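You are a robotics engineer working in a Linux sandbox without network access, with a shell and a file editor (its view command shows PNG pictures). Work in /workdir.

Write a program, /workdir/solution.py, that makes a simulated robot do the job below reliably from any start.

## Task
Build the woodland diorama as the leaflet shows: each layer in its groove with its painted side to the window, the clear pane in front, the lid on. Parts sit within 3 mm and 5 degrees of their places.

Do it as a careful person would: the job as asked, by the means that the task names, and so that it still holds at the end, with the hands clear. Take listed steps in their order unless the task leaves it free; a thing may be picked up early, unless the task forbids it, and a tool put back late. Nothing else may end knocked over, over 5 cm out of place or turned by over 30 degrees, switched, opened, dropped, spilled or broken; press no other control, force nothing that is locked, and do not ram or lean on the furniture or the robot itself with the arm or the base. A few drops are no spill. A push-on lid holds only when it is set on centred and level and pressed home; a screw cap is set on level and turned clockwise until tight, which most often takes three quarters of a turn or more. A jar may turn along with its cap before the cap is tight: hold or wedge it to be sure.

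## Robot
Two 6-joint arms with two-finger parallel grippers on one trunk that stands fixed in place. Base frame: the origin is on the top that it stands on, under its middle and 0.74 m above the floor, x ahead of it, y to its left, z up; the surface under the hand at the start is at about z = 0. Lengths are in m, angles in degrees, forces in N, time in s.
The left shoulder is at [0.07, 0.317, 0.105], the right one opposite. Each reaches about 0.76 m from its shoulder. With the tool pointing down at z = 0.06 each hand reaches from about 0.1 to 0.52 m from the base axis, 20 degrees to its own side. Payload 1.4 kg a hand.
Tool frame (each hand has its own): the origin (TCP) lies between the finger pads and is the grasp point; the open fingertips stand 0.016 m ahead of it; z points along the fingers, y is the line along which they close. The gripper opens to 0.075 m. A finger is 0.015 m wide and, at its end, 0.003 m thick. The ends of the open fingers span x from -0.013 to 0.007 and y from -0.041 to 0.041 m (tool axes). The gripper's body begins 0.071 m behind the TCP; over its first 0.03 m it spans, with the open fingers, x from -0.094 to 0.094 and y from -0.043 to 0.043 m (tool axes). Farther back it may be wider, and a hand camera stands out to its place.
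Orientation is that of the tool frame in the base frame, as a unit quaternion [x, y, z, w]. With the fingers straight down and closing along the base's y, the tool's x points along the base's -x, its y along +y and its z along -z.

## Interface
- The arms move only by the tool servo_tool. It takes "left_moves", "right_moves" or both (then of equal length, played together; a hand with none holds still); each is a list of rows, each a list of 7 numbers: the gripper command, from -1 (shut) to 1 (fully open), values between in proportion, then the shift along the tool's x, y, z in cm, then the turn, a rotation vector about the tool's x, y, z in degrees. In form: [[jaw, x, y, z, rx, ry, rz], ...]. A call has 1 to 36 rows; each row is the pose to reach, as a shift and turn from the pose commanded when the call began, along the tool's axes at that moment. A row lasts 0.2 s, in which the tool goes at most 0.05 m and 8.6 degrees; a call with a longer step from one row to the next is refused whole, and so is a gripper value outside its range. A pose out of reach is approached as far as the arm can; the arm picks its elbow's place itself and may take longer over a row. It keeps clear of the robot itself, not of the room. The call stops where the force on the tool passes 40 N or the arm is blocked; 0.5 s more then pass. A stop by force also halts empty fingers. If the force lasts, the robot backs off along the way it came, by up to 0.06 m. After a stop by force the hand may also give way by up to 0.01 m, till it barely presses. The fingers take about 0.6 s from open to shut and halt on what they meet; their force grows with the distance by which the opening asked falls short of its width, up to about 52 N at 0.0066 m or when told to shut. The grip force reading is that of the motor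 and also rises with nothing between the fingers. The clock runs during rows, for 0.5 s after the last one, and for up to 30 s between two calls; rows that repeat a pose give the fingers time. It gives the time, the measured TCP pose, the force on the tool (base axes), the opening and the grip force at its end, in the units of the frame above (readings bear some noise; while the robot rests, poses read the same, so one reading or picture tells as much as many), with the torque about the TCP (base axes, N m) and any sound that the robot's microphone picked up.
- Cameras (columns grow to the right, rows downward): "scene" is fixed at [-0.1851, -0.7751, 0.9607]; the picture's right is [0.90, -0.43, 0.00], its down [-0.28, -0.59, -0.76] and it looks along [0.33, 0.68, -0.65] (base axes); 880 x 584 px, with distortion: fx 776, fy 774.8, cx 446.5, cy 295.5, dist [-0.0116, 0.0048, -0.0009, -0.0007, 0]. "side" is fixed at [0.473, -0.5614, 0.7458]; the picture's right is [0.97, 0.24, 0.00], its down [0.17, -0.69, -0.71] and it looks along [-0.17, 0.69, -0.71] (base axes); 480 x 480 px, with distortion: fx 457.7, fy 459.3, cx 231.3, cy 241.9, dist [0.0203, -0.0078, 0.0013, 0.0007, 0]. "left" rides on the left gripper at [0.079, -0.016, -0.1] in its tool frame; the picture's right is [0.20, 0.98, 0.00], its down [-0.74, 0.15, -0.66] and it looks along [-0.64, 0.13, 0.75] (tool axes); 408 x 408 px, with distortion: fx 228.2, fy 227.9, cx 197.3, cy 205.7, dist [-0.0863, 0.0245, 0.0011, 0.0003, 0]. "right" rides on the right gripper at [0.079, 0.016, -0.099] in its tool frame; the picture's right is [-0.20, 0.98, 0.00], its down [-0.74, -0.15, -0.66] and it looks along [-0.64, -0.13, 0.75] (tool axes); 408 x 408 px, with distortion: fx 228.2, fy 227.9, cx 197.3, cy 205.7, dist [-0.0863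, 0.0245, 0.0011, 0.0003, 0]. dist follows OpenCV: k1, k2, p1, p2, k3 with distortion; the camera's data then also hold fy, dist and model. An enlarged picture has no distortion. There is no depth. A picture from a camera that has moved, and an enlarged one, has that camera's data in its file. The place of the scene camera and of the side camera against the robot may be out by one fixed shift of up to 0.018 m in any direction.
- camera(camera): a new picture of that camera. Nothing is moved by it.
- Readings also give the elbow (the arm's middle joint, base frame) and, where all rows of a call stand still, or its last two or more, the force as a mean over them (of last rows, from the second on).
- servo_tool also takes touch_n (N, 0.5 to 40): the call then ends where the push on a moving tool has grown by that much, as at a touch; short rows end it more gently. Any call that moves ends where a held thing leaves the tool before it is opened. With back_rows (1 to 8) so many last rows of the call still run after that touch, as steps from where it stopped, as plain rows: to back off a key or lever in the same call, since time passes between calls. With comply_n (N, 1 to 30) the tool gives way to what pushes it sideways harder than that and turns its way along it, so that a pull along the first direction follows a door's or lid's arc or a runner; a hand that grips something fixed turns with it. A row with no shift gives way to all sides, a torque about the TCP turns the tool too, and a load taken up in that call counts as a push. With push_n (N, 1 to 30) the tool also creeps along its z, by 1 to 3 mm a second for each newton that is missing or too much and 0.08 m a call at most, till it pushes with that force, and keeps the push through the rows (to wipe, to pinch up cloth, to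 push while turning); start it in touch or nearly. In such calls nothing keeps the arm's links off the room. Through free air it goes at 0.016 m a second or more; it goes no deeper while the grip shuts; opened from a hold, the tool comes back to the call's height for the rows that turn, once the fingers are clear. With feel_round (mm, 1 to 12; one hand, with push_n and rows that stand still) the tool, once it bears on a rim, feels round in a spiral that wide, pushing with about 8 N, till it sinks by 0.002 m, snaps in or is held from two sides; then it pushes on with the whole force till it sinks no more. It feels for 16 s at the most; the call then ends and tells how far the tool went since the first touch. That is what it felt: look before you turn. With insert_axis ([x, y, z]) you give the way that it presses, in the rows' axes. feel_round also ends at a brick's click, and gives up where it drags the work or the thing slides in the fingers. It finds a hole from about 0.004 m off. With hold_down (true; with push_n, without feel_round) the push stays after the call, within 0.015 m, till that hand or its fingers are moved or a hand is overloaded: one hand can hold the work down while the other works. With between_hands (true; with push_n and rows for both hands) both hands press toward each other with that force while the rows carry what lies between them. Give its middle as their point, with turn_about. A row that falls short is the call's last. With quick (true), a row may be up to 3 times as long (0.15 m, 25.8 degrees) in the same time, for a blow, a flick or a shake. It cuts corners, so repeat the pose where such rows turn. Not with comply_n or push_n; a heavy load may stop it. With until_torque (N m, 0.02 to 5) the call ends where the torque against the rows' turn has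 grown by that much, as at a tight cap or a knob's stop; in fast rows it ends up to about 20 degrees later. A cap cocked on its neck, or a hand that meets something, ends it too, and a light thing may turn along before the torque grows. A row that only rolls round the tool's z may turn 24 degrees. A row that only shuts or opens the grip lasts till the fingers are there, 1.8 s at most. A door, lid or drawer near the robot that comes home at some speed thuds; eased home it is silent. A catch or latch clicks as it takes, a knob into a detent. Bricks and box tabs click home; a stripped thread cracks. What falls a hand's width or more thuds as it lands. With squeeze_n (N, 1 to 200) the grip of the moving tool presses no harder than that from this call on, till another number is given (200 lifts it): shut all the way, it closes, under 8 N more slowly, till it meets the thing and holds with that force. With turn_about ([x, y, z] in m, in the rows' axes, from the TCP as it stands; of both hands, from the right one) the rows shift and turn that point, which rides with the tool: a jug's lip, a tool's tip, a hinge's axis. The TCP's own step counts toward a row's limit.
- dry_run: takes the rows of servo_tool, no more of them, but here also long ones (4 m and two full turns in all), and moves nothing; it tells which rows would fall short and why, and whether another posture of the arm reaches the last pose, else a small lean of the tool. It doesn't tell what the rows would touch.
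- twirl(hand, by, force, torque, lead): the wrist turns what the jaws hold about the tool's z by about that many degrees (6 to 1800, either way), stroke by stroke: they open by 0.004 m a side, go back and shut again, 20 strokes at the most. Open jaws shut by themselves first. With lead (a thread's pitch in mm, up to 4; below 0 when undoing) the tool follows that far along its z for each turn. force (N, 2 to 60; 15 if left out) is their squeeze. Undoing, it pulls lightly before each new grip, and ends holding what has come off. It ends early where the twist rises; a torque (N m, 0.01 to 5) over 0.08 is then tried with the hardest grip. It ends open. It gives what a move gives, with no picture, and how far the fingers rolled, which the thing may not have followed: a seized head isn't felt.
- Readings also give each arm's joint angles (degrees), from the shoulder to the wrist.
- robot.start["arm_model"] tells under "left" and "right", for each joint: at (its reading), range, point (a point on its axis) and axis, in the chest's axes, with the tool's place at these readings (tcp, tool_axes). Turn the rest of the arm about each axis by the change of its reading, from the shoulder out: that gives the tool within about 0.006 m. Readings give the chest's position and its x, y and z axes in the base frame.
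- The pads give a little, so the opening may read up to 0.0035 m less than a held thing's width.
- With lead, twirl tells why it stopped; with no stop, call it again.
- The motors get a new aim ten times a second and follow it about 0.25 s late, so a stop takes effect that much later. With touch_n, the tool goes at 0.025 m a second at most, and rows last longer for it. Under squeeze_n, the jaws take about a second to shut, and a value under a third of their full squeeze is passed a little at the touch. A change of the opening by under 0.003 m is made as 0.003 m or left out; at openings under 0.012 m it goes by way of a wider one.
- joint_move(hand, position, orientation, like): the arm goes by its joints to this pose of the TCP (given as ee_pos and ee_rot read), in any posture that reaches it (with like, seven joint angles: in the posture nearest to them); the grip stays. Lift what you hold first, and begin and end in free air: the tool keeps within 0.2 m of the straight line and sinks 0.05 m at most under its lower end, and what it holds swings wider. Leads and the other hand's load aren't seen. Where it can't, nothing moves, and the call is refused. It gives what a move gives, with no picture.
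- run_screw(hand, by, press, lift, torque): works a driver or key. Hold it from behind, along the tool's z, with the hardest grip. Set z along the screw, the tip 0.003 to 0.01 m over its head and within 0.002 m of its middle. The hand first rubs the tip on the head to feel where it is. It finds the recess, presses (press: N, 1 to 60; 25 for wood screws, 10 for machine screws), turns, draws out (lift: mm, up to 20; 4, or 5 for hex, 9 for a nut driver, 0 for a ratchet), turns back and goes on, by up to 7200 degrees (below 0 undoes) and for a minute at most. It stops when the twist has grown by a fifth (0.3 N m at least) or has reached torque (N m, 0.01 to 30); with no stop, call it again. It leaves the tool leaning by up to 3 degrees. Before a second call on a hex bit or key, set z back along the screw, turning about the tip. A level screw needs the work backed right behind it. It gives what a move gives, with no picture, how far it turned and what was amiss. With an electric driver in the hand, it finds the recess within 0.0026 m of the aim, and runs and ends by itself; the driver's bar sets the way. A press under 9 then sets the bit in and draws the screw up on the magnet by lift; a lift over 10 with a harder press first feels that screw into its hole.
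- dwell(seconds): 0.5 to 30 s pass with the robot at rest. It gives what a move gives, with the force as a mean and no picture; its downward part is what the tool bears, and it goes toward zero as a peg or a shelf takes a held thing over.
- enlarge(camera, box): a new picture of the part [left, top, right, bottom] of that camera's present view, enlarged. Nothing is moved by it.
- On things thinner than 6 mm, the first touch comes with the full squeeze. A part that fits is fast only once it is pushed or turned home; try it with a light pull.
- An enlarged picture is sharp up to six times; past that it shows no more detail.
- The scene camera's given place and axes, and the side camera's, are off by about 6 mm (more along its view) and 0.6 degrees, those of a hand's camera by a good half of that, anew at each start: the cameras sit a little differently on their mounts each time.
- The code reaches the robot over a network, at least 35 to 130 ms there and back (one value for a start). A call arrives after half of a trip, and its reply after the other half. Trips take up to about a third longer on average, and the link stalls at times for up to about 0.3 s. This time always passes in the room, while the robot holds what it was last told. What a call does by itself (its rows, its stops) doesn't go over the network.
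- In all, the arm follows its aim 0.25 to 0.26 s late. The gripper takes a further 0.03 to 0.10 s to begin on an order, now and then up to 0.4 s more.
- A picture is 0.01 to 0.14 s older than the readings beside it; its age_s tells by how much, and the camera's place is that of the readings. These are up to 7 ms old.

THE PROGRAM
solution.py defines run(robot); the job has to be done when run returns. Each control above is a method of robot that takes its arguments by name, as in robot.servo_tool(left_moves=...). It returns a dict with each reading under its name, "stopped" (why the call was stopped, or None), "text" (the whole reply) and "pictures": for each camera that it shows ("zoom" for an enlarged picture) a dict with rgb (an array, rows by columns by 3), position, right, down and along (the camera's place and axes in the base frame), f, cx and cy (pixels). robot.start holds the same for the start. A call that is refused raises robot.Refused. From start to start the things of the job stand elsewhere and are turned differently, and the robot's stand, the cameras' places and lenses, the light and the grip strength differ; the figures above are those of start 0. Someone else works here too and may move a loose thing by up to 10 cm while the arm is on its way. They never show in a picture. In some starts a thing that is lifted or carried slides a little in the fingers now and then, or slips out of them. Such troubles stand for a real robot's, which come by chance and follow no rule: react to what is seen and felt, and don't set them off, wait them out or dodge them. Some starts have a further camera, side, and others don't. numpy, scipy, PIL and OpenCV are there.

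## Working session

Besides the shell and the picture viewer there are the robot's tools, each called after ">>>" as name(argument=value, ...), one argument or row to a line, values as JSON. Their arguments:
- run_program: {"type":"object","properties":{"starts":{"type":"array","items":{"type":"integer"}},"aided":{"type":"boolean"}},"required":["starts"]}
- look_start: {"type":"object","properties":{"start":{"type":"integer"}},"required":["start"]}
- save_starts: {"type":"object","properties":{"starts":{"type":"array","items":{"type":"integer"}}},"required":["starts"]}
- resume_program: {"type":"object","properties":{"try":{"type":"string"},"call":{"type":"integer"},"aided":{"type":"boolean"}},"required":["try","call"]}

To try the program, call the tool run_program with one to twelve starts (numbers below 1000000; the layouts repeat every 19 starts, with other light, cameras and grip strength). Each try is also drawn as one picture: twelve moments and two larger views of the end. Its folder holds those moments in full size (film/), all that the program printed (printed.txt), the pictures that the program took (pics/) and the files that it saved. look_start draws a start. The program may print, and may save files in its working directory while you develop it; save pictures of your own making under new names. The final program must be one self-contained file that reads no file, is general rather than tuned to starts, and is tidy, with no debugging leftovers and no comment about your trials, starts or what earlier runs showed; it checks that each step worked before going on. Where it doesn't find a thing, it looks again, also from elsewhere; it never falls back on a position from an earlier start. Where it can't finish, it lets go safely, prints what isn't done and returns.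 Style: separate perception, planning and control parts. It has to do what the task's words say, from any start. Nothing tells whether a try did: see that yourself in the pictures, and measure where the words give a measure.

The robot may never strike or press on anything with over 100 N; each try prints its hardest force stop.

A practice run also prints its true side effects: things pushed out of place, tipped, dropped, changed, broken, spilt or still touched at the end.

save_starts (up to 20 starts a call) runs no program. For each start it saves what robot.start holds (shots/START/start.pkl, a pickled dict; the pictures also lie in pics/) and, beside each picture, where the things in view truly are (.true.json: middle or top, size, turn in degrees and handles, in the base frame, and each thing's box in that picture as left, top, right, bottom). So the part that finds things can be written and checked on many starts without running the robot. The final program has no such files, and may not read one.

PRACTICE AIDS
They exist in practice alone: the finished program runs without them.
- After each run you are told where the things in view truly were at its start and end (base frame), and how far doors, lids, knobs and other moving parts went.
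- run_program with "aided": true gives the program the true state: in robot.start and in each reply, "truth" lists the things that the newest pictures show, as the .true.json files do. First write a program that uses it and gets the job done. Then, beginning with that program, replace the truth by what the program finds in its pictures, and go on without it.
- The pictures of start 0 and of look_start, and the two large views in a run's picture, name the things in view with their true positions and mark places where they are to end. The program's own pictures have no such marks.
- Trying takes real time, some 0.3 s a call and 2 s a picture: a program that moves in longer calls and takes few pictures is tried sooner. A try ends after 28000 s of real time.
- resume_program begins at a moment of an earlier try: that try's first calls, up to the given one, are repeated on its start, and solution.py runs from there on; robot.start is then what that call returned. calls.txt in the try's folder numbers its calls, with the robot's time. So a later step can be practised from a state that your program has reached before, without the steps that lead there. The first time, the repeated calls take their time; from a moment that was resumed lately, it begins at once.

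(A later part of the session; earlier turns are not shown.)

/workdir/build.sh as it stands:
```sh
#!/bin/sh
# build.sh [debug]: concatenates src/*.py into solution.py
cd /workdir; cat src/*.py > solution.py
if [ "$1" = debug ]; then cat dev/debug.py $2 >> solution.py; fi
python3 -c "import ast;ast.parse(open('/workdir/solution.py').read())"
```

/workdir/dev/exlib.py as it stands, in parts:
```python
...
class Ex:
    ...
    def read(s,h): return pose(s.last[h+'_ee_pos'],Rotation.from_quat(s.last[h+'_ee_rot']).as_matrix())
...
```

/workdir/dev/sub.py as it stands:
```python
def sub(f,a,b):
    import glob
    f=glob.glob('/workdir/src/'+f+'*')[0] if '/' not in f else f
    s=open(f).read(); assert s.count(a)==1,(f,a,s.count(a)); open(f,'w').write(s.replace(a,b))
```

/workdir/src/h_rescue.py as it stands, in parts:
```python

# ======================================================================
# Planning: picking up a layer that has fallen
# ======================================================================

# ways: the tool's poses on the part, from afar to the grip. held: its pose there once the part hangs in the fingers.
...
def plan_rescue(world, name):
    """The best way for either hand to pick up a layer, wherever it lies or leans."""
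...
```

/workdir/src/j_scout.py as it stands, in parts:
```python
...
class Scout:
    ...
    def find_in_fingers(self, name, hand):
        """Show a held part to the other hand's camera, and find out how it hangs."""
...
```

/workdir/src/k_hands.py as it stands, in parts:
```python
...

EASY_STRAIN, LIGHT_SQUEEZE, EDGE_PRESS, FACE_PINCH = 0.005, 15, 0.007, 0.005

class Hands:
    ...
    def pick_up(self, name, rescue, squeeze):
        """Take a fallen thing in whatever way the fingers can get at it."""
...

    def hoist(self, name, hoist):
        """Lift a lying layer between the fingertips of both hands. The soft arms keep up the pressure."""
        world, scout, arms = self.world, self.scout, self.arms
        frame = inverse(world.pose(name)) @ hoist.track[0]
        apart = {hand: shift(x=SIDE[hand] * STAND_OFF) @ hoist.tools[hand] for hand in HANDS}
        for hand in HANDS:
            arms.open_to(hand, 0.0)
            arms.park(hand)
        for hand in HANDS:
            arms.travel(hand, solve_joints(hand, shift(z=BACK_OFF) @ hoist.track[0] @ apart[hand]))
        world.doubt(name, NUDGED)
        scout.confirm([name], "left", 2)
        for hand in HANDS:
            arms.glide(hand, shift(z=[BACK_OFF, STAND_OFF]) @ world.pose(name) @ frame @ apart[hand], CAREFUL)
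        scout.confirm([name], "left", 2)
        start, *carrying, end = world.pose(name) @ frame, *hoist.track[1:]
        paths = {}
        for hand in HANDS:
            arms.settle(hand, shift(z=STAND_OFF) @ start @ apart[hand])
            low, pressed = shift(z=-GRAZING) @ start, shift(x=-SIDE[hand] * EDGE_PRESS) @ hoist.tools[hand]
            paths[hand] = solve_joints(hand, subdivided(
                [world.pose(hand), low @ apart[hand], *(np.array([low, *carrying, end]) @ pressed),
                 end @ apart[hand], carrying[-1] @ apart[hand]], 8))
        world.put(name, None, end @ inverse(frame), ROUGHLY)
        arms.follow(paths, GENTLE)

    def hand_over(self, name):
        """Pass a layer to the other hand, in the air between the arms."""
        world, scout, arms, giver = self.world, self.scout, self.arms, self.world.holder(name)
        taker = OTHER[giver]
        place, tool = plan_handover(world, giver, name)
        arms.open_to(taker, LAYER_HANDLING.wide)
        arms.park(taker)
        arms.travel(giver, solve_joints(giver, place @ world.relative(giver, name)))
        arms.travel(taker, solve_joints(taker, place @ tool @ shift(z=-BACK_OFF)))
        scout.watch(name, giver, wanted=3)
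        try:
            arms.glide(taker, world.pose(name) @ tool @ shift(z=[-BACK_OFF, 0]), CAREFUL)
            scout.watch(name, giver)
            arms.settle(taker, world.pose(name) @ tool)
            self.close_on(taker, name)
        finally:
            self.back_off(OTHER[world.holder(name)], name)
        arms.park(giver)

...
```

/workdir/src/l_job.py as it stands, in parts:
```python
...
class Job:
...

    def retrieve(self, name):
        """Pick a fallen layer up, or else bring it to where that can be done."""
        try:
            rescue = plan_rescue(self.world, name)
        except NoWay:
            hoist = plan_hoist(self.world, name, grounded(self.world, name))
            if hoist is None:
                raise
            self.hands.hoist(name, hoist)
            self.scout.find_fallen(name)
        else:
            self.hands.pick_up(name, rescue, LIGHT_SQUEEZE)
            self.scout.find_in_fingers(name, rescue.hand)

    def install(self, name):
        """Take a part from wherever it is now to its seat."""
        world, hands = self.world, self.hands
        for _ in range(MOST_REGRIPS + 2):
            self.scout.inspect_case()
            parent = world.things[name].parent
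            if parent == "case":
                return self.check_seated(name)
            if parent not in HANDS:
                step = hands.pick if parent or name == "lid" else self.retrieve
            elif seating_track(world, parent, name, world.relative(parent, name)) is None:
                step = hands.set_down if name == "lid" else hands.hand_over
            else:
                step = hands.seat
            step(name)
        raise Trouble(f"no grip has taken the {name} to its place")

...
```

```bash
cd /workdir; python3 - <<'EOF'
exec(open('/workdir/dev/sub.py').read())
s=open('src/h_rescue.py').read()
i=s.index("\n\n# ======================================================================\n# Planning: a layer without a window")
open('src/h_rescue.py','w').write(s[:i].rstrip('\n')+'\n')
s=open('src/k_hands.py').read()
a=s.index("    def hoist("); b=s.index("    def hand_over(")
s=s[:a]+s[b:]
s=s.replace("EASY_STRAIN, LIGHT_SQUEEZE, EDGE_PRESS, FACE_PINCH = 0.005, 15, 0.007, 0.005","EASY_STRAIN, LIGHT_SQUEEZE, FACE_PINCH = 0.005, 15, 0.005")
open('src/k_hands.py','w').write(s)
s=open('src/l_job.py').read()
a=s.index("    def retrieve("); b=s.index("    def install(")
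s=s[:a]+'''    def retrieve(self, name):
        """Pick a fallen layer up."""
        rescue = plan_rescue(self.world, name)
        self.hands.pick_up(name, rescue, LIGHT_SQUEEZE)
        self.scout.find_in_fingers(name, rescue.hand)

'''+s[b:]
open('src/l_job.py','w').write(s)
EOF
grep -n "combinations" src/*.py; sed -n 150,469p src/h_plan.py
```

```text
src/a_geometry.py:13:from itertools import combinations, product
        index = next((k for k in range(len(path) - 1, index + 1, -1) if free(path[index], path[k])), index + 1)
        kept.append(path[index])
    return kept


# ======================================================================
# Planning: grips, the tracks along which parts are lifted and set in,
# and passing a layer from hand to hand
# ======================================================================

# tools: poses of the tool on the part.
Grips = namedtuple("Grips", "tools costs")
# wide, narrow: openings for taking and letting go. lifting, seating: heights above the stand or the
# seat, with the lean that is possible there; at the last three the part is free.
Handling = namedtuple("Handling", "grips width wide narrow lifting seating releases")
BACK_OFF, HOVER, HANDOVER_COST, BARRED = 0.045, 0.005, 7.0, 1e6


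def layer_grips():
    """Pinches near an edge, with the tool tilted in the layer's plane."""
    depth, found = 0.012, []
    edges = [(shift(z=LAYER_HEIGHT), (0, 0.025, 0.048), range(-45, 66, 5)),
             (turn("y", 180), (0, 0.04), range(-45, 46, 15))]
    edges += [(shift(side * LAYER_HALF, 0, 0.087) @ turn("y", side * 90), (0,), range(-60, 61, 10)) for side in both(1)]
    for edge, offsets, tilts in edges:
        for offset, flip, tilt in product(sorted({way * size for size in offsets for way in both(1)}), (0, 180), tilts):
            tool = edge @ shift(offset, 0, -depth) @ turn("z", flip) @ turn("y", 180 + tilt) @ shift(z=-PINCH)
            found.append((tool, 30 * abs(offset) + (tilt / 50) ** 2))
    return Grips(*map(np.array, zip(*found)))


def lid_grips():
    """Pinches on the knob that keep the gripper off the rest of the lid."""
    yaws, tilts = np.array(list(product(range(0, 360, 15), range(-60, 61, 5)))).T
    tools = shift(z=KNOB_MIDDLE) @ turn("z", yaws) @ turn("y", 180 + tilts) @ shift(z=-PINCH)
    balls = move_balls(tools, gripper_balls("left", 2 * KNOB_RADIUS))
    clear = (balls[..., 2] - balls[..., 3]).min(1) > LID_HEIGHT + 0.004
    return Grips(tools[clear], (tilts[clear] / 30) ** 2)


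LAYER_HANDLING = Handling(
    layer_grips(), 2 * LAYER_FACE, wide=0.036, narrow=0.013, releases=(0.002, 0.007, 0.013, 0.02),
    lifting=[(0, 0), (0.016, 0), (0.027, 1), (0.033, 5), (0.041, 13), (0.052, 18)],
    seating=[(0.04, 1), (0.06, 2.5), (0.071, 5.5), (0.08, 9), (0.088, 12), (0.102, 18), (0.115, 24)])
LID_HANDLING = Handling(
    lid_grips(), 2 * KNOB_RADIUS, wide=0.06, narrow=0.05, releases=(-0.002,),
    lifting=[(0, 0), (0.01, 0), (0.018, 0), (0.025, 2), (0.035, 5), (0.05, 10)],
    seating=[(0.008, 0), (0.016, 0), (0.024, 0), (0.031, 1), (0.04, 3), (0.05, 6)])


def handling_of(name):
    return LID_HANDLING if name == "lid" else LAYER_HANDLING


def rising_tracks(hand, name, base, profile):
    """Ways for a part to rise from a pose, each with a cost.

    The wrist cannot point straight down far above the table, so the part may lean: about its
    length as far as the profile (heights and angles) lets it, and higher up about the wrist's axis.
    """
    heights, angles = np.array(profile, float).T
    across = unit(np.cross(base[:3, 3] - ARM_FOOT[hand], UP))
    along = base[:3, 0] * np.sign(base[:3, 0] @ across)
    filling = part_balls(name)[:, :3] @ base[:3, :3].T
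    ways = [(share, share * angles[:, None] * along) for share in (0, 0.33, 0.66, 1)]
    ways += [(share, share * (angles[:, None] - 12).clip(0) * across) for share in (0.5, 1.1)]
    for share, turns in ways:
        leans = pose(rotation=Rotation.from_rotvec(turns, degrees=True).as_matrix())
        dip = filling[:, 2].min() - apply(leans, filling)[..., 2].min(1)
        yield pose(base[:3, 3] + (heights + dip)[:, None] * UP) @ leans @ pose(rotation=base[:3, :3]), 2 * share


def track_costs(space, track, tools, least_margin):
    """For each grip, how awkward it is to take a part along a track."""
    joints = solve_joints(space.hand, track[None] @ tools[:, None])
    margin, clearance = space.margin(joints).min(1), np.full(len(tools), -1.0)
    for index in np.nonzero(margin > least_margin)[0]:
        clearance[index] = space.clearance(joints[index, [0, 1, -3, -1]]).min()
    costs = (8 - margin).clip(0) / 2.5 + (0.005 - clearance).clip(0) * 800
    return np.where(clearance > TRACK_CLEARANCE, costs, BARRED)


def best_tracks(space, name, options, tools, least_margin):
    """For each grip, the cheapest of some tracks and its cost."""
    costs, tracks = np.full(len(tools), BARRED), [None] * len(tools)
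    for track, extra in sorted(options, key=lambda option: option[1]):
        hopeful = np.nonzero(costs > extra + 0.3)[0]
        if len(hopeful) and space.block_gaps(move_balls(track[-3:], part_balls(name))).min() > 0.002:
            for index, cost in zip(hopeful, extra + track_costs(space, track, tools[hopeful], least_margin)):
                if cost < costs[index]:
                    costs[index], tracks[index] = cost, track
    return costs, tracks


def lifting_tracks(world, hand, name, tools, least_margin=2.5):
    """Tracks that lift a part above its neighbours or, failing that, just out of its stand, at worst leaning early."""
    handling, base = handling_of(name), world.pose(name)
    space = Space(world, hand, handling.wide, (name, OTHER[hand]))
    crowded = any(gap(base, world.pose(other))[0] < 0.1 for other in LAYERS if other != name and other in world.things)
    early = [(height, max(lean, 6000 * height ** 2)) for height, lean in handling.lifting]
    options = [(track, cost + extra + 3 * crowded) for profile, extra in ((handling.lifting, 0), (early, 2 * HANDOVER_COST))
               for track, cost in rising_tracks(hand, name, base, profile)]
    if crowded:
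        options += rising_tracks(hand, name, base, handling.lifting + [(0.075, 20), (0.1, 25), (0.122, 30)])
    return best_tracks(space, name, options, tools, least_margin)


def seating_tracks(world, hand, name, tools, least_margin=2.5, stretch=1.0):
    """Tracks from where a part is let go, at or a little above its seat, to the air above the case."""
    handling, seat = handling_of(name), world.pose("case") @ SEATS[name]
    space = Space(world, hand, handling.narrow, (name, OTHER[hand]))
    options = [(track, 1.5 * cost + 150 * release) for release in handling.releases
               for track, cost in rising_tracks(hand, name, seat, [(stretch * release, 0)] + handling.seating)]
    return best_tracks(space, name, options, tools, least_margin)


def lifting_track(world, hand, name, tool):
    """The tool's poses for lifting a part with a chosen grip."""
    track = lifting_tracks(world, hand, name, tool[None], -1)[1][0]
    if track is None:
        raise NoWay(f"the {name} is out of reach")
    return track @ tool


def seating_track(world, hand, name, tool):
    """The tool's poses for seating a part with a chosen grip, from the last to the first, or None.

    A grip that has not turned out quite as planned may have to let go a little higher.
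    """
    tracks = (seating_tracks(world, hand, name, tool[None], 0.5, stretch)[1][0] for stretch in (1.0, 1.35))
    return next((track @ tool for track in tracks if track is not None), None)


@lru_cache(maxsize=None)
def meeting_places():
    """Poses for a layer between the arms, and each hand's joint margin there with each grip."""
    count = 1200
    x, y, z, yaw, lean, swing = RANDOM.uniform((0.2, -0.15, 0.2, -140, -10, -70), (0.45, 0.15, 0.42, -40, 110, 70),
                                               (count, 6)).T
    places = on_table(x, y, yaw, z) @ turn("x", lean) @ turn("y", swing) @ shift(z=-LAYER_HEIGHT / 2)
    return places, {hand: np.array([joint_margin(solve_joints(hand, places @ tool))
                                    for tool in LAYER_HANDLING.grips.tools]) for hand in HANDS}


@lru_cache(maxsize=None)
def grip_shadows():
    """The cells of a layer's plane that the gripper sweeps, with some room, on its way to each grip."""
    cell, size, tools = 0.005, 150, LAYER_HANDLING.grips.tools
    shadows = np.zeros((len(tools), size, size), np.uint8)
    balls = np.unique(np.r_[gripper_balls("left", 0.0), [(*WRIST_IN_TOOL, 0.06)]] * [1, 0, 1, 1], axis=0)
    for shadow, tool in zip(shadows, tools):
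        for x, _, z, radius in move_balls(tool @ shift(z=[0, -BACK_OFF / 2, -BACK_OFF]), balls).reshape(-1, 4) / cell:
            cv2.circle(shadow, (round(x + size / 2), round(z + size / 2)), round(radius + 1.6), 1, -1)
    return shadows.reshape(len(tools), -1).astype(np.float32)


@lru_cache(maxsize=None)
def passing_costs(giver):
    """The cost of passing a layer from each grip of one hand to each grip of the other."""
    margins = meeting_places()[1]
    shared = (margins[giver] > 12).astype(np.float32) @ (margins[OTHER[giver]] > 12).T
    apart = grip_shadows() @ grip_shadows().T == 0
    return np.where(apart & (shared >= 8), HANDOVER_COST + 20 / (shared + 1), BARRED)


def finishing_costs(seating, handovers):
    """For each hand and grip, the cost of seating a layer with at most so many handovers."""
    costs = seating
    for _ in range(handovers):
        costs = {hand: np.minimum(seating[hand],
                                  (passing_costs(hand) + LAYER_HANDLING.grips.costs + costs[OTHER[hand]]).min(1))
                 for hand in HANDS}
    return costs


def grip_costs(world, name, tried, least_margin):
    """For each hand and grip, the cost of taking a part to its place. Hands and grips that were tried before cost more."""
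    grips = handling_of(name).grips
    lifting = {hand: lifting_tracks(world, hand, name, grips.tools, least_margin)[0] + grips.costs for hand in HANDS}
    for hand, tool in tried:
        lifting[hand] += 1.5 + 3 * (gap(tool, grips.tools)[1] < 8)
    seating = {hand: seating_tracks(world, hand, name, grips.tools, max(least_margin, 1))[0] for hand in HANDS}
    if name in LAYERS and min((lifting[hand] + seating[hand]).min() for hand in HANDS) > HANDOVER_COST:
        seating = finishing_costs(seating, 3)
    return np.array([lifting[hand] + seating[hand] for hand in HANDS])


def choose_grip(world, name, tried=()):
    """The hand that should pick a part up, and the tool's pose on the part."""
    for least_margin in 2.5, -0.5:
        costs = grip_costs(world, name, tried, least_margin)
        if costs.min() < BARRED:
            hand, index = np.unravel_index(costs.argmin(), costs.shape)
            return HANDS[hand], handling_of(name).grips.tools[index]
    raise NoWay(f"no grip takes the {name} to its place")


def random_places(count):
    """Poses for a layer between the arms, any way up."""
    middles = RANDOM.uniform((0.2, -0.15, 0.2), (0.45, 0.15, 0.42), (count, 3))
    return pose(middles, Rotation.random(count, RANDOM).as_matrix()) @ shift(z=-LAYER_HEIGHT / 2)


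def plan_handover(world, giver, name):
    """Where the giver should hold a layer out, and the other hand's grip on it."""
    taker, grips, wide = OTHER[giver], LAYER_HANDLING.grips, LAYER_HANDLING.wide
    holding, in_and_out = world.relative(giver, name), shift(z=[0, -BACK_OFF])
    giver_space = Space(world, giver, wide, [taker])
    room = ball_gaps(move_balls(grips.tools, gripper_balls(taker, wide)), move_balls(holding, giver_space.gripper))
    seating = {hand: seating_tracks(world, hand, name, grips.tools)[0] for hand in HANDS}
    costs = finishing_costs(seating, 2)[taker] + grips.costs + 300 * (0.025 - room).clip(0) + BARRED * (room < 0.01)
    places = np.r_[meeting_places()[0], random_places(20000)]
    giving = solve_joints(giver, places @ holding)
    places, giving = places[joint_margin(giving) > 8], giving[joint_margin(giving) > 8]
    for index in np.argsort(costs)[:(costs < BARRED).sum()]:
        ease = np.minimum(joint_margin(solve_joints(taker, places @ grips.tools[index])), joint_margin(giving))
        merits = np.where(ease > 8, ease.clip(None, 20) + 10 * places[:, 2, 2], -BARRED)
        for place in np.argsort(-merits)[:min(12, (ease > 8).sum())]:
            taking = solve_joints(taker, places[place] @ grips.tools[index] @ in_and_out)
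            leaving = solve_joints(giver, places[place] @ holding @ in_and_out)
            if (min(joint_margin(taking).min(), joint_margin(leaving).min()) > 6
                    and giver_space.clearance(leaving).min() > 0.03
                    and Space(world, taker, wide, [name], giving[place]).clearance(taking).min() > 0.01):
                return places[place], grips.tools[index]
    raise NoWay(f"the {name} cannot be passed to the other hand")


def first_reachable(space, tools, least_clearance):
    """The index of the first of some rows of tool poses that an arm can go through."""
    joints = solve_joints(space.hand, tools)
    for index in np.nonzero(space.margin(joints).min(1) > 6)[0]:
        if space.clearance(joints[index]).min() > least_clearance:
            return index
    raise NoWay(f"the {space.hand} hand has no room for what it holds")


def setting_way(space, tools, height):
    """The first of some poses of the tool to which it can come down, and from which it can withdraw: its index and the way."""
    ways = np.stack([shift(z=height) @ tools, tools, tools @ shift(z=-BACK_OFF)], 1)
    index = first_reachable(space, ways, 0.004)
    return index, ways[index, :2]


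def laying_way(world, name, count=30000):
    """The tool's way down with a held part, to just above a free bit of the table; the part lies as low as it can."""
    x, y, yaw, spin, tip = RANDOM.uniform((0.1, -0.5, 0, 0, -40), (0.45, 0.5, 360, 360, 90), (count, 5)).T
    flat = turn("x", RANDOM.choice(both(90), count) * (name in LAYERS))
    places = on_table(x, y, yaw) @ turn("x", tip.clip(0)) @ turn("z", spin) @ flat @ inverse(MODELS[name].blocks[0][0])
    heights, hand = apply(places, FALLEN_MODELS[name].bounds)[..., 2], world.holder(name)
    tools = (shift(z=HOVER - heights.min(1)) @ places)[np.argsort(np.ptp(heights, axis=1))] @ world.relative(hand, name)
    return setting_way(Space(world, hand, handling_of(name).wide, [OTHER[hand]]), tools, BACK_OFF)[1]


def showing_posture(world, hand, name):
    """A posture in which a hand holds a part out, with a face toward the other arm."""
    places = random_places(5000)
    toward = unit(ARM_FOOT[OTHER[hand]] + (0.15, 0, 0.4) - places[:, :3, 3])
    merits = np.abs((places[:, :3, 1] * toward).sum(1)) + SIDE[hand] * places[:, 1, 3] + places[:, 2, 2] * (name == "lid") * 3
    tools = places[np.argsort(-merits), None] @ world.relative(hand, name)
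    return solve_joints(hand, tools[first_reachable(Space(world, hand, world.opening[hand]), tools, 0.04), 0])


# ======================================================================
# Planning: where a hand's camera should look from
# ======================================================================

FULL_VIEW = 7.0


def skeleton(hand, joints):
    """A few points along an arm."""
    shoulder, elbow, pitch, _, tool = arm_frames(hand, joints)
    return np.concatenate([apply(shoulder, [(0, 0, 0.16), (0, 0, UPPER_ARM)]), apply(elbow, [(0.12, 0, FOREARM_RISE)]),
                           apply(pitch, [(0, 0, 0), (WRIST_LINK, 0, 0.05)]), apply(tool, [(0, 0, -0.1), (0, 0, -0.02)])], -2)


def looking_postures(world, hand, target, count=60000):
    """Easy postures, most of which have a point in the part of the camera's picture that the fingers leave free."""
    low, high = (-110, -70, 40, -10, -70, -110), (110, 45, 165, 82, 70, 110)
    aside = RANDOM.normal((-14, 0), 13, (count, 2))
    cameras = (pose(target, Rotation.random(count, RANDOM).as_matrix()) @ shift(z=-RANDOM.uniform(0.2, 0.6, count))
               @ turn("x", aside[:, 0]) @ turn("y", aside[:, 1]))
    joints = np.r_[solve_joints(hand, cameras[cameras[:, 2, 3] > 0.15] @ inverse(world.mount(hand))),
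                   RANDOM.uniform(low, high, (count // 10, 6))]
    easy = (joint_margin(joints) > 6) & (joints > low).all(1) & (joints < high).all(1)
    return joints[easy][tool_pose(hand, joints[easy])[:, 2, 3] > 0.14]


def viewpoint(world, hand, points, liking, partner_postures=(), distance=0.3):
    """A posture from which a hand's camera sees some points.

    liking rates the directions from the points to the camera. The other arm is about to go
    through partner_postures, and will be in the last of them while the camera looks.
    """
    other, view = OTHER[hand], world.cameras[hand]
    joints = np.r_[[world.joints(hand)], looking_postures(world, hand, points.mean(0))]
    cameras = tool_pose(hand, joints) @ world.mount(hand)
    pixels = view.pixels((points - cameras[:, None, :3, 3]) @ cameras[:, :3, :3])
    shown = view.holds(pixels, 15) & (pixels[..., 1] < 0.7 * view.size[1])
    away = cameras[:, :3, 3] - points.mean(0)
    stops = np.array([world.joints(other), *partner_postures])
    passing = np.concatenate([stops] + [np.linspace(a, b, 6) for a, b in zip(stops, stops[1:])])
    room = cKDTree(skeleton(other, passing).reshape(-1, 3)).query(skeleton(hand, joints))[0].min(1)
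    merit = (liking(unit(away)) - 4 * np.abs(np.linalg.norm(away, axis=1) - distance) - 60 * (0.19 - room).clip(0)
             - np.linalg.norm(joints - joints[0], axis=1) / 400)
    merit[0] += 0.3
    partner = arm_balls(other, stops[-1], gripper_balls(other, 0.03)[::2])
    space = Space(world, hand, FULL_OPENING, partner_postures=stops)
    best, best_merit = None, -np.inf
    for index in np.argsort(-merit - FULL_VIEW * shown.mean(1)):
        if merit[index] + FULL_VIEW * shown[index].mean() <= best_merit:
            break
        eye = cameras[index, :3, 3]
        balls = np.concatenate([*partner, POLE_BALLS, *arm_balls(hand, joints[index], space.gripper)])
        total = merit[index] + FULL_VIEW * (shown[index] & ~behind_balls(points - eye, balls - (*eye, 0))).mean()
        if total > best_merit and space.clearance(joints[index]) > (0.032 if index else PATH_CLEARANCE):
            best, best_merit = joints[index], total
    if best is None:
        raise NoWay(f"the {hand} hand has nowhere to look from")
    return best
```

```bash
cd /workdir; sed -i 's/from itertools import combinations, product/from itertools import product/' src/a_geometry.py; cat dev/brief.sh; grep -n "Setback" runs/029_start224/debug.txt; awk '/pick \[.green/{f=1} f' runs/029_start224/debug.txt | head -60 | cut -c1-170
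```

```text
grep -E "^(Setback|Gave|find_|pick_up|hand_over|set_down|lift_case|Traceback|[A-Za-z]*Error)|FIND|INSPECT|RESCUE|SEATED" "$@" | sed -E 's/ +/ /g; s/ layer//; s/real=//; s/ middle//' | cut -c1-150
296:Setback: the green layer is not where it was expected.
383:Setback: the yellow layer is out of reach.
pick ['green layer'] t=206.2 real=316 call=102
      call103 right rows10 lag [-0.1  0.1 -0.1  0.2 -0.5 -0.5] strain 2.3 F [0.6, 0.8, -1.1] w 0.0133 
      call104 left rows2 lag [-0.2 -0.5  0.1 -0.4  0.  -0.8] strain 1.6 F [0.0, -0.3, -0.6] w 0.0361 
      call105 left rows15 lag [-0.   0.4 -0.4  0.5  0.3  0.3] strain 0.9 F [-1.6, -0.7, -1.0] w 0.0361 
    fit#172 left rack 0.79 n490 c0.83/689 [-4.1 -0.4 -1.2 -0.2  0.3  0.3]
    fit#173 left green layer 0.83 n89 c0.62/136 [ 0.   0.3 -0.1  0.2  0.   0. ]
      call107 left rows9 lag [-0.  -0.1  0.2 -0.4  0.3 -0.1] strain 1.2 F [-0.3, -0.1, 0.8] w 0.0361 
    fit#174 left rack 0.72 n552 c0.74/658 [ 1.1 -0.5 -0.4 -0.2  0.1 -0.1]
    fit#175 left green layer 0.79 n104 c0.49/180 [0.5 0.3 0.  0.1 0.1 0. ]
      call109 left rows3 lag [-0.1 -0.1  0.1 -0.2  0.3 -0.4] strain 0.5 F [0.9, 1.6, 0.2] w 0.0361 
  settled 0.9 in 1
      call110 left rows2 lag [-0.1  0.1 -0.2 -0.   0.3 -0.1] strain 1.2 F [2.4, 0.4, 2.1] w 0.0031 
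  grip left pinch [24.4 -0.  87.6] z [0.17, 0.0, -0.98] w 0.0031 60.3
      call111 left rows12 lag [ 0.1 -0.6  0.1 -0.3 -0.4  0.3] strain 3.7 F [4.3, 0.7, -1.4] w 0.0027 
      call112 left rows11 lag [ 0.2 -0.  -0.1  0.4 -0.7  0.6] strain 1.2 F [1.6, -0.8, 0.3] w 0.0027 
seat ['green layer'] t=228.4 real=339 call=112
      call113 left rows15 lag [ 0.1  0.3 -0.1  0.1  0.5 -0.4] strain 1.6 F [0.1, 0.2, -0.9] w 0.0027 
    fit#176 right case 0.54 n493 c0.68/978 [-1.2  0.3  2.2  0.   0.2 -0.2]
    fit#177 right green layer 0.33 n182 c0.42/169 [ 16.4  -1.5  -1.8  -0.3 -11.3   0.2]
    fit#178 left case 0.74 n414 c0.53/545 [ 1.4  0.7  0.9 -0.1 -0.4  0.1]
    fit#179 left green layer 0.42 n171 c0.42/140 [ 1.8  0.1  1.6  0.  -1.9  0.2]
Setback: the green layer is not where it was expected.
take_stock ['green layer'] t=232.3 real=346 call=115
locate ['case'] t=232.3 real=346 call=115
    fit#180 left case 0.76 n435 c0.61/557 [-0.1 -0.1  0.3 -0.2 -0.1  0. ]
    fit#181 left green layer 0.63 n185 c0.72/150 [ 22.   -2.2 -12.6  -0.2 -12.1   0. ]
    fit#182 right green layer 0.27 n188 c0.78/179 [-0.6 -0.3 -0.7 -0.1  0.3  0.1]
hand_over ['green layer'] t=232.3 real=349 call=118
      call119 right rows2 lag [ 0.2 -0.  -0.   0.3 -0.4 -0.3] strain 1.3 F [0.3, 0.3, -0.5] w 0.0361 
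      call120 right rows20 lag [-0.1 -0.2  0.1  0.3  0.6 -0.3] strain 2.0 F [-1.5, 0.7, -1.9] w 0.0361 
      call121 left rows17 lag [ 0.2  0.3 -0.2 -0.5 -0.8  0.6] strain 3.8 F [-1.6, 0.1, -0.9] w 0.0027 
      call122 right rows28 lag [-0.2 -0.1  0.3 -1.  -0.   0.5] strain 1.8 F [0.2, -0.1, 1.6] w 0.0361 
    fit#183 left green layer 0.62 n185 c0.65/150 [ 0.  -0.3 -2.  -0.3 -0.1 -0.1]
    fit#184 right green layer 0.77 n324 c0.71/294 [ 2.7 -2.1 -1.7 -1.6  0.  -0.5]
    fit#185 scene green layer 0.82 n78 c0.80/181 [-0.6  2.5 -5.9 -0.5 -0.1 -0.2]
  off seat [149.2 -42.3 196.2  12.2 -52.7 -44.4] in hand [ 23.4  -1.5 -20.1  -0.9 -12.5  -0.1]
      call126 right rows9 lag [ 0.1  0.2 -0.6 -0.4  0.1  0.3] strain 5.4 F [-0.3, -1.2, -0.9] w 0.0361 
    fit#186 left green layer 0.70 n204 c0.70/172 [ 0.6 -0.9 -0.4 -0.5 -0.4  0.1]
    fit#187 right green layer 0.77 n146 c0.61/219 [ 0.1  2.3 -1.2 -0.3  0.  -0.1]
  off seat [151.  -42.7 195.3  11.7 -53.  -44.6] in hand [ 24.3  -2.  -22.1  -1.3 -13.   -0.1]
      call129 right rows3 lag [ 0.1 -0.1 -0.1  0.2 -0.6  0.4] strain 1.0 F [-0.2, 0.0, -1.9] w 0.0361 
      call130 right rows3 lag [-0.   0.1 -0.   0.6 -0.3  0.6] strain 3.2 F [0.4, 0.6, 0.2] w 0.0361 
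      call131 right rows3 lag [-0.1  0.  -0.   0.6 -0.2  0.3] strain 2.3 F [0.4, -0.7, -1.3] w 0.0361 
      call132 right rows3 lag [-0.1  0.2 -0.1  0.8 -0.2  0.3] strain 3.6 F [-0.1, 0.8, -0.3] w 0.0361 
  settled 2.2 in 4
      call133 right rows2 lag [-0.   0.3 -0.1  0.5 -0.2  0.3] strain 3.0 F [-0.8, -0.3, 0.0] w 0.003 
  grip right pinch [ 1.6  0.  13.5] z [-0.7, 0.0, 0.71] w 0.003 60.5
      call134 left rows2 lag [-0.   0.1 -0.1 -0.5 -0.4  0.4] strain 3.2 F [-0.3, 0.3, -0.6] w 0.0357 
      call135 left rows8 lag [-0.   0.1 -0.4  0.7 -0.5  0.3] strain 2.4 F [0.7, 0.0, -1.9] w 0.0357 
      call136 left rows26 lag [ 0.   0.1 -0.4 -0.2  0.4 -0.4] strain 2.9 F [0.4, 0.5, 1.6] w 0.0357 
hand_over ['green layer'] t=270.9 real=387 call=136
      call137 left rows2 lag [-0.1  0.1 -0.4 -0.2  0.4 -0.4] strain 2.7 F [0.1, -1.0, 0.8] w 0.0357 
      call138 left rows3 lag [-0.1 -0.  -0.3  0.6 -0.3  0.6] strain 2.1 F [-0.5, -0.6, -0.9] w 0.0357 
      call139 right rows10 lag [ 0.1  0.2 -0.4 -0.9  0.6  0.2] strain 5.2 F [-0.8, -0.1, -1.4] w 0.003 
      call140 left rows25 lag [-0.   0.2 -0.5  0.7 -0.3  0.3] strain 1.7 F [0.3, 0.4, 1.8] w 0.0357 
    fit#188 right green layer 0.80 n79 c0.78/88 [-3.4 -0.4  0.3  0.1  0.5 -0.1]
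    fit#189 left green layer 0.77 n157 c0.75/184 [ 2.   0.1  1.8  0.5 -0.2  0.5]
    fit#190 scene green layer 0.83 n135 c0.90/148 [-1.3 -1.   2.2  0.3 -0.2 -0.2]
  off seat [153.2 -45.5 347.8  27.9 -35.7 -25.2] in hand [-4.  -0.1  2.   0.2  0.1 -0.1]
      call144 left rows8 lag [-0.2 -0.2  0.5 -1.   0.5 -0.5] strain 2.3 F [0.2, 0.9, 0.7] w 0.0357 
```

```bash
cd /workdir; sed -n 370,410p runs/029_start224/debug.txt | cut -c1-150; grep "rack" runs/029_start224/debug.txt | tail -12 | cut -c1-120; ./build.sh debug
```

```text
      call166 left rows8 lag [-0.1  0.4 -0.6  0.7  0.2 -0.2] strain 1.1 F [-0.8, 0.9, -1.8] w 0.013 
check_seated ['green layer'] t=323.5 real=448 call=166
    fit#205 right case 0.63 n533 c0.93/1412 [ 0.2  0.  -0.1  0.   0.   0. ]
    fit#206 right green layer 0.72 n93 c0.93/80 [ 0.  -0.3  0.3  0.3  0.4 -0.1]
    fit#207 left case 0.69 n793 c0.52/1227 [-0.5 -0.9 -0.3 -0.1  0.   0. ]
    fit#208 left green layer 0.79 n92 c0.80/164 [-0.2 -0.2 -0.1 -0.4  0.  -0.1]
  SEATED green layer [0. 0. 0. 0. 0. 0.]
pick ['yellow layer'] t=323.5 real=450 call=168
      call169 left rows15 lag [-0.4  0.1  0.1  0.6  1.  -1. ] strain 2.0 F [0.6, -0.6, 0.1] w 0.013 
      call170 right rows2 lag [ 0.1  0.  -0.1 -0.5 -0.3  0.3] strain 2.8 F [0.4, -0.7, 0.7] w 0.036 
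      call171 right rows25 lag [-0.   0.5 -0.5  0.7  0.5 -0.3] strain 5.3 F [-1.0, -0.4, 0.7] w 0.036 
    fit#209 right rack 0.82 n177 c0.94/249 [ 8.  -4.4 -0.2 -0.1  0.1 -2.3]
    fit#210 right yellow layer 0.84 n89 c0.94/167 [-0.2 -0.3 -0.4 -0.1  0.   0. ]
Setback: the yellow layer is out of reach.
take_stock ['yellow layer'] t=336.5 real=461 call=172
locate ['rack'] t=336.5 real=461 call=172
    fit#211 right rack 0.84 n21 c0.94/22 [-1.4  1.4  0.1  0.1  0.1  0.4]
find_standing ['rack'] t=336.5 real=462 call=173
    fit#212 scene rack 0.52 n133 c0.49/95 [49.2  4.2  0.   0.   0.   3.9]
    fit#213 scene rack 0.19 n608 c0.52/776 [-20.4  65.8   0.    0.    0.   -2.8]
    fit#214 scene rack 0.23 n445 c0.35/425 [-32.1  -4.6   0.    0.    0.    3.3]
    fit#215 scene rack 0.18 n392 c0.60/533 [-25.5  30.5   0.    0.    0.    3.3]
    fit#216 side rack 0.10 n677 c0.22/1131 [61.9 -0.3 -0.1  0.   0.   1.5]
    fit#217 side rack 0.12 n830 c0.36/1028 [ 16.1 -35.   -0.1   0.    0.   -0.1]
    fit#218 side rack 0.06 n826 c0.37/1011 [  3.1 -22.6   0.    0.    0.    0.4]
    fit#219 side rack 0.23 n1375 c0.36/1119 [ -2.  -30.6  -0.1   0.    0.    7.4]
    fit#220 left rack 0.17 n285 c0.19/544 [-22.4   0.1   2.1  -0.1   0.1  -2.3]
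    fit#221 left rack 0.18 n319 c0.19/507 [ 17.5 -15.8   3.1  -0.2   0.  -15.2]
    fit#222 left rack 0.26 n133 c0.23/121 [-15.  -78.    8.2  -0.4  -0.4   1.9]
    fit#223 left rack 0.22 n281 c0.15/326 [  7.5 -55.6   0.    0.    0.    1.8]
    fit#224 right rack 0.08 n208 c0.67/221 [  3.6 -38.7  -0.1   0.    0.    3.7]
    fit#225 right rack 0.12 n482 c0.29/611 [-7.7  9.2  0.   0.   0.   0.2]
    fit#226 right rack 0.17 n362 c0.10/712 [ 79.6 -18.4  -0.2   0.    0.   -3.7]
    fit#227 right rack 0.15 n681 c0.21/800 [ -0.2 -14.9  -0.3   0.    0.    3.5]
      call178 left rows36 lag [ 0.2  0.2  0.1  0.3 -1.1 -0.3] strain 2.2 F [-0.3, 0.0, 1.7] w 0.013 
      call179 left rows6 lag [ 0.1  0.2 -0.1  0.1 -0.9 -0. ] strain 2.4 F [0.4, -0.1, 0.2] w 0.013 
    fit#228 left rack 0.74 n693 c0.82/1057 [ 4.6  8.6 -5.6 -0.9  0.5 -4.1]
    fit#229 left rack 0.34 n812 c0.39/1030 [-4.6 -7.8 -2.9  0.4 -0.2 -4.1]
    fit#230 left rack 0.38 n655 c0.41/743 [-9.5 -4.4 -2.1  0.5 -0.2  6.2]
    fit#231 left rack 0.30 n745 c0.55/1098 [-9.5 -5.8 -0.8  0.1 -0.2 -0.7]
    fit#232 left rack 0.74 n693 c0.82/1033 [ 4.6  8.6 -5.6 -0.9  0.5 -4.1]
    fit#228 left rack 0.74 n693 c0.82/1057 [ 4.6  8.6 -5.6 -0.9  0.5 -4.1]
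    fit#229 left rack 0.34 n812 c0.39/1030 [-4.6 -7.8 -2.9  0.4 -0.2 -4.1]
    fit#230 left rack 0.38 n655 c0.41/743 [-9.5 -4.4 -2.1  0.5 -0.2  6.2]
    fit#231 left rack 0.30 n745 c0.55/1098 [-9.5 -5.8 -0.8  0.1 -0.2 -0.7]
    fit#232 left rack 0.74 n693 c0.82/1033 [ 4.6  8.6 -5.6 -0.9  0.5 -4.1]
    fit#234 left rack 0.72 n703 c0.86/1058 [ 0.4  0.1 -0.8 -0.3  0.1 -0.1]
    fit#236 left rack 0.71 n722 c0.79/932 [-0.1 -3.3 -1.1 -0.3  0.1 -0.3]
    fit#238 left rack 0.68 n627 c0.72/879 [-0.8 -0.9 -0.2  0.   0.   0.2]
    fit#256 right rack 0.83 n100 c0.89/117 [-4.2 -3.1 -1.1 -0.3 -0.1  0.8]
    fit#258 right rack 0.77 n348 c0.89/407 [-0.3  2.4 -0.5 -0.1  0.  -0.2]
    fit#276 right rack 0.76 n147 c0.80/160 [ 2.5  1.8  0.3  0.   0.1 -0.4]
    fit#278 right rack 0.71 n251 c0.83/334 [-0.2  0.1 -0.1  0.   0.  -0.1]
```

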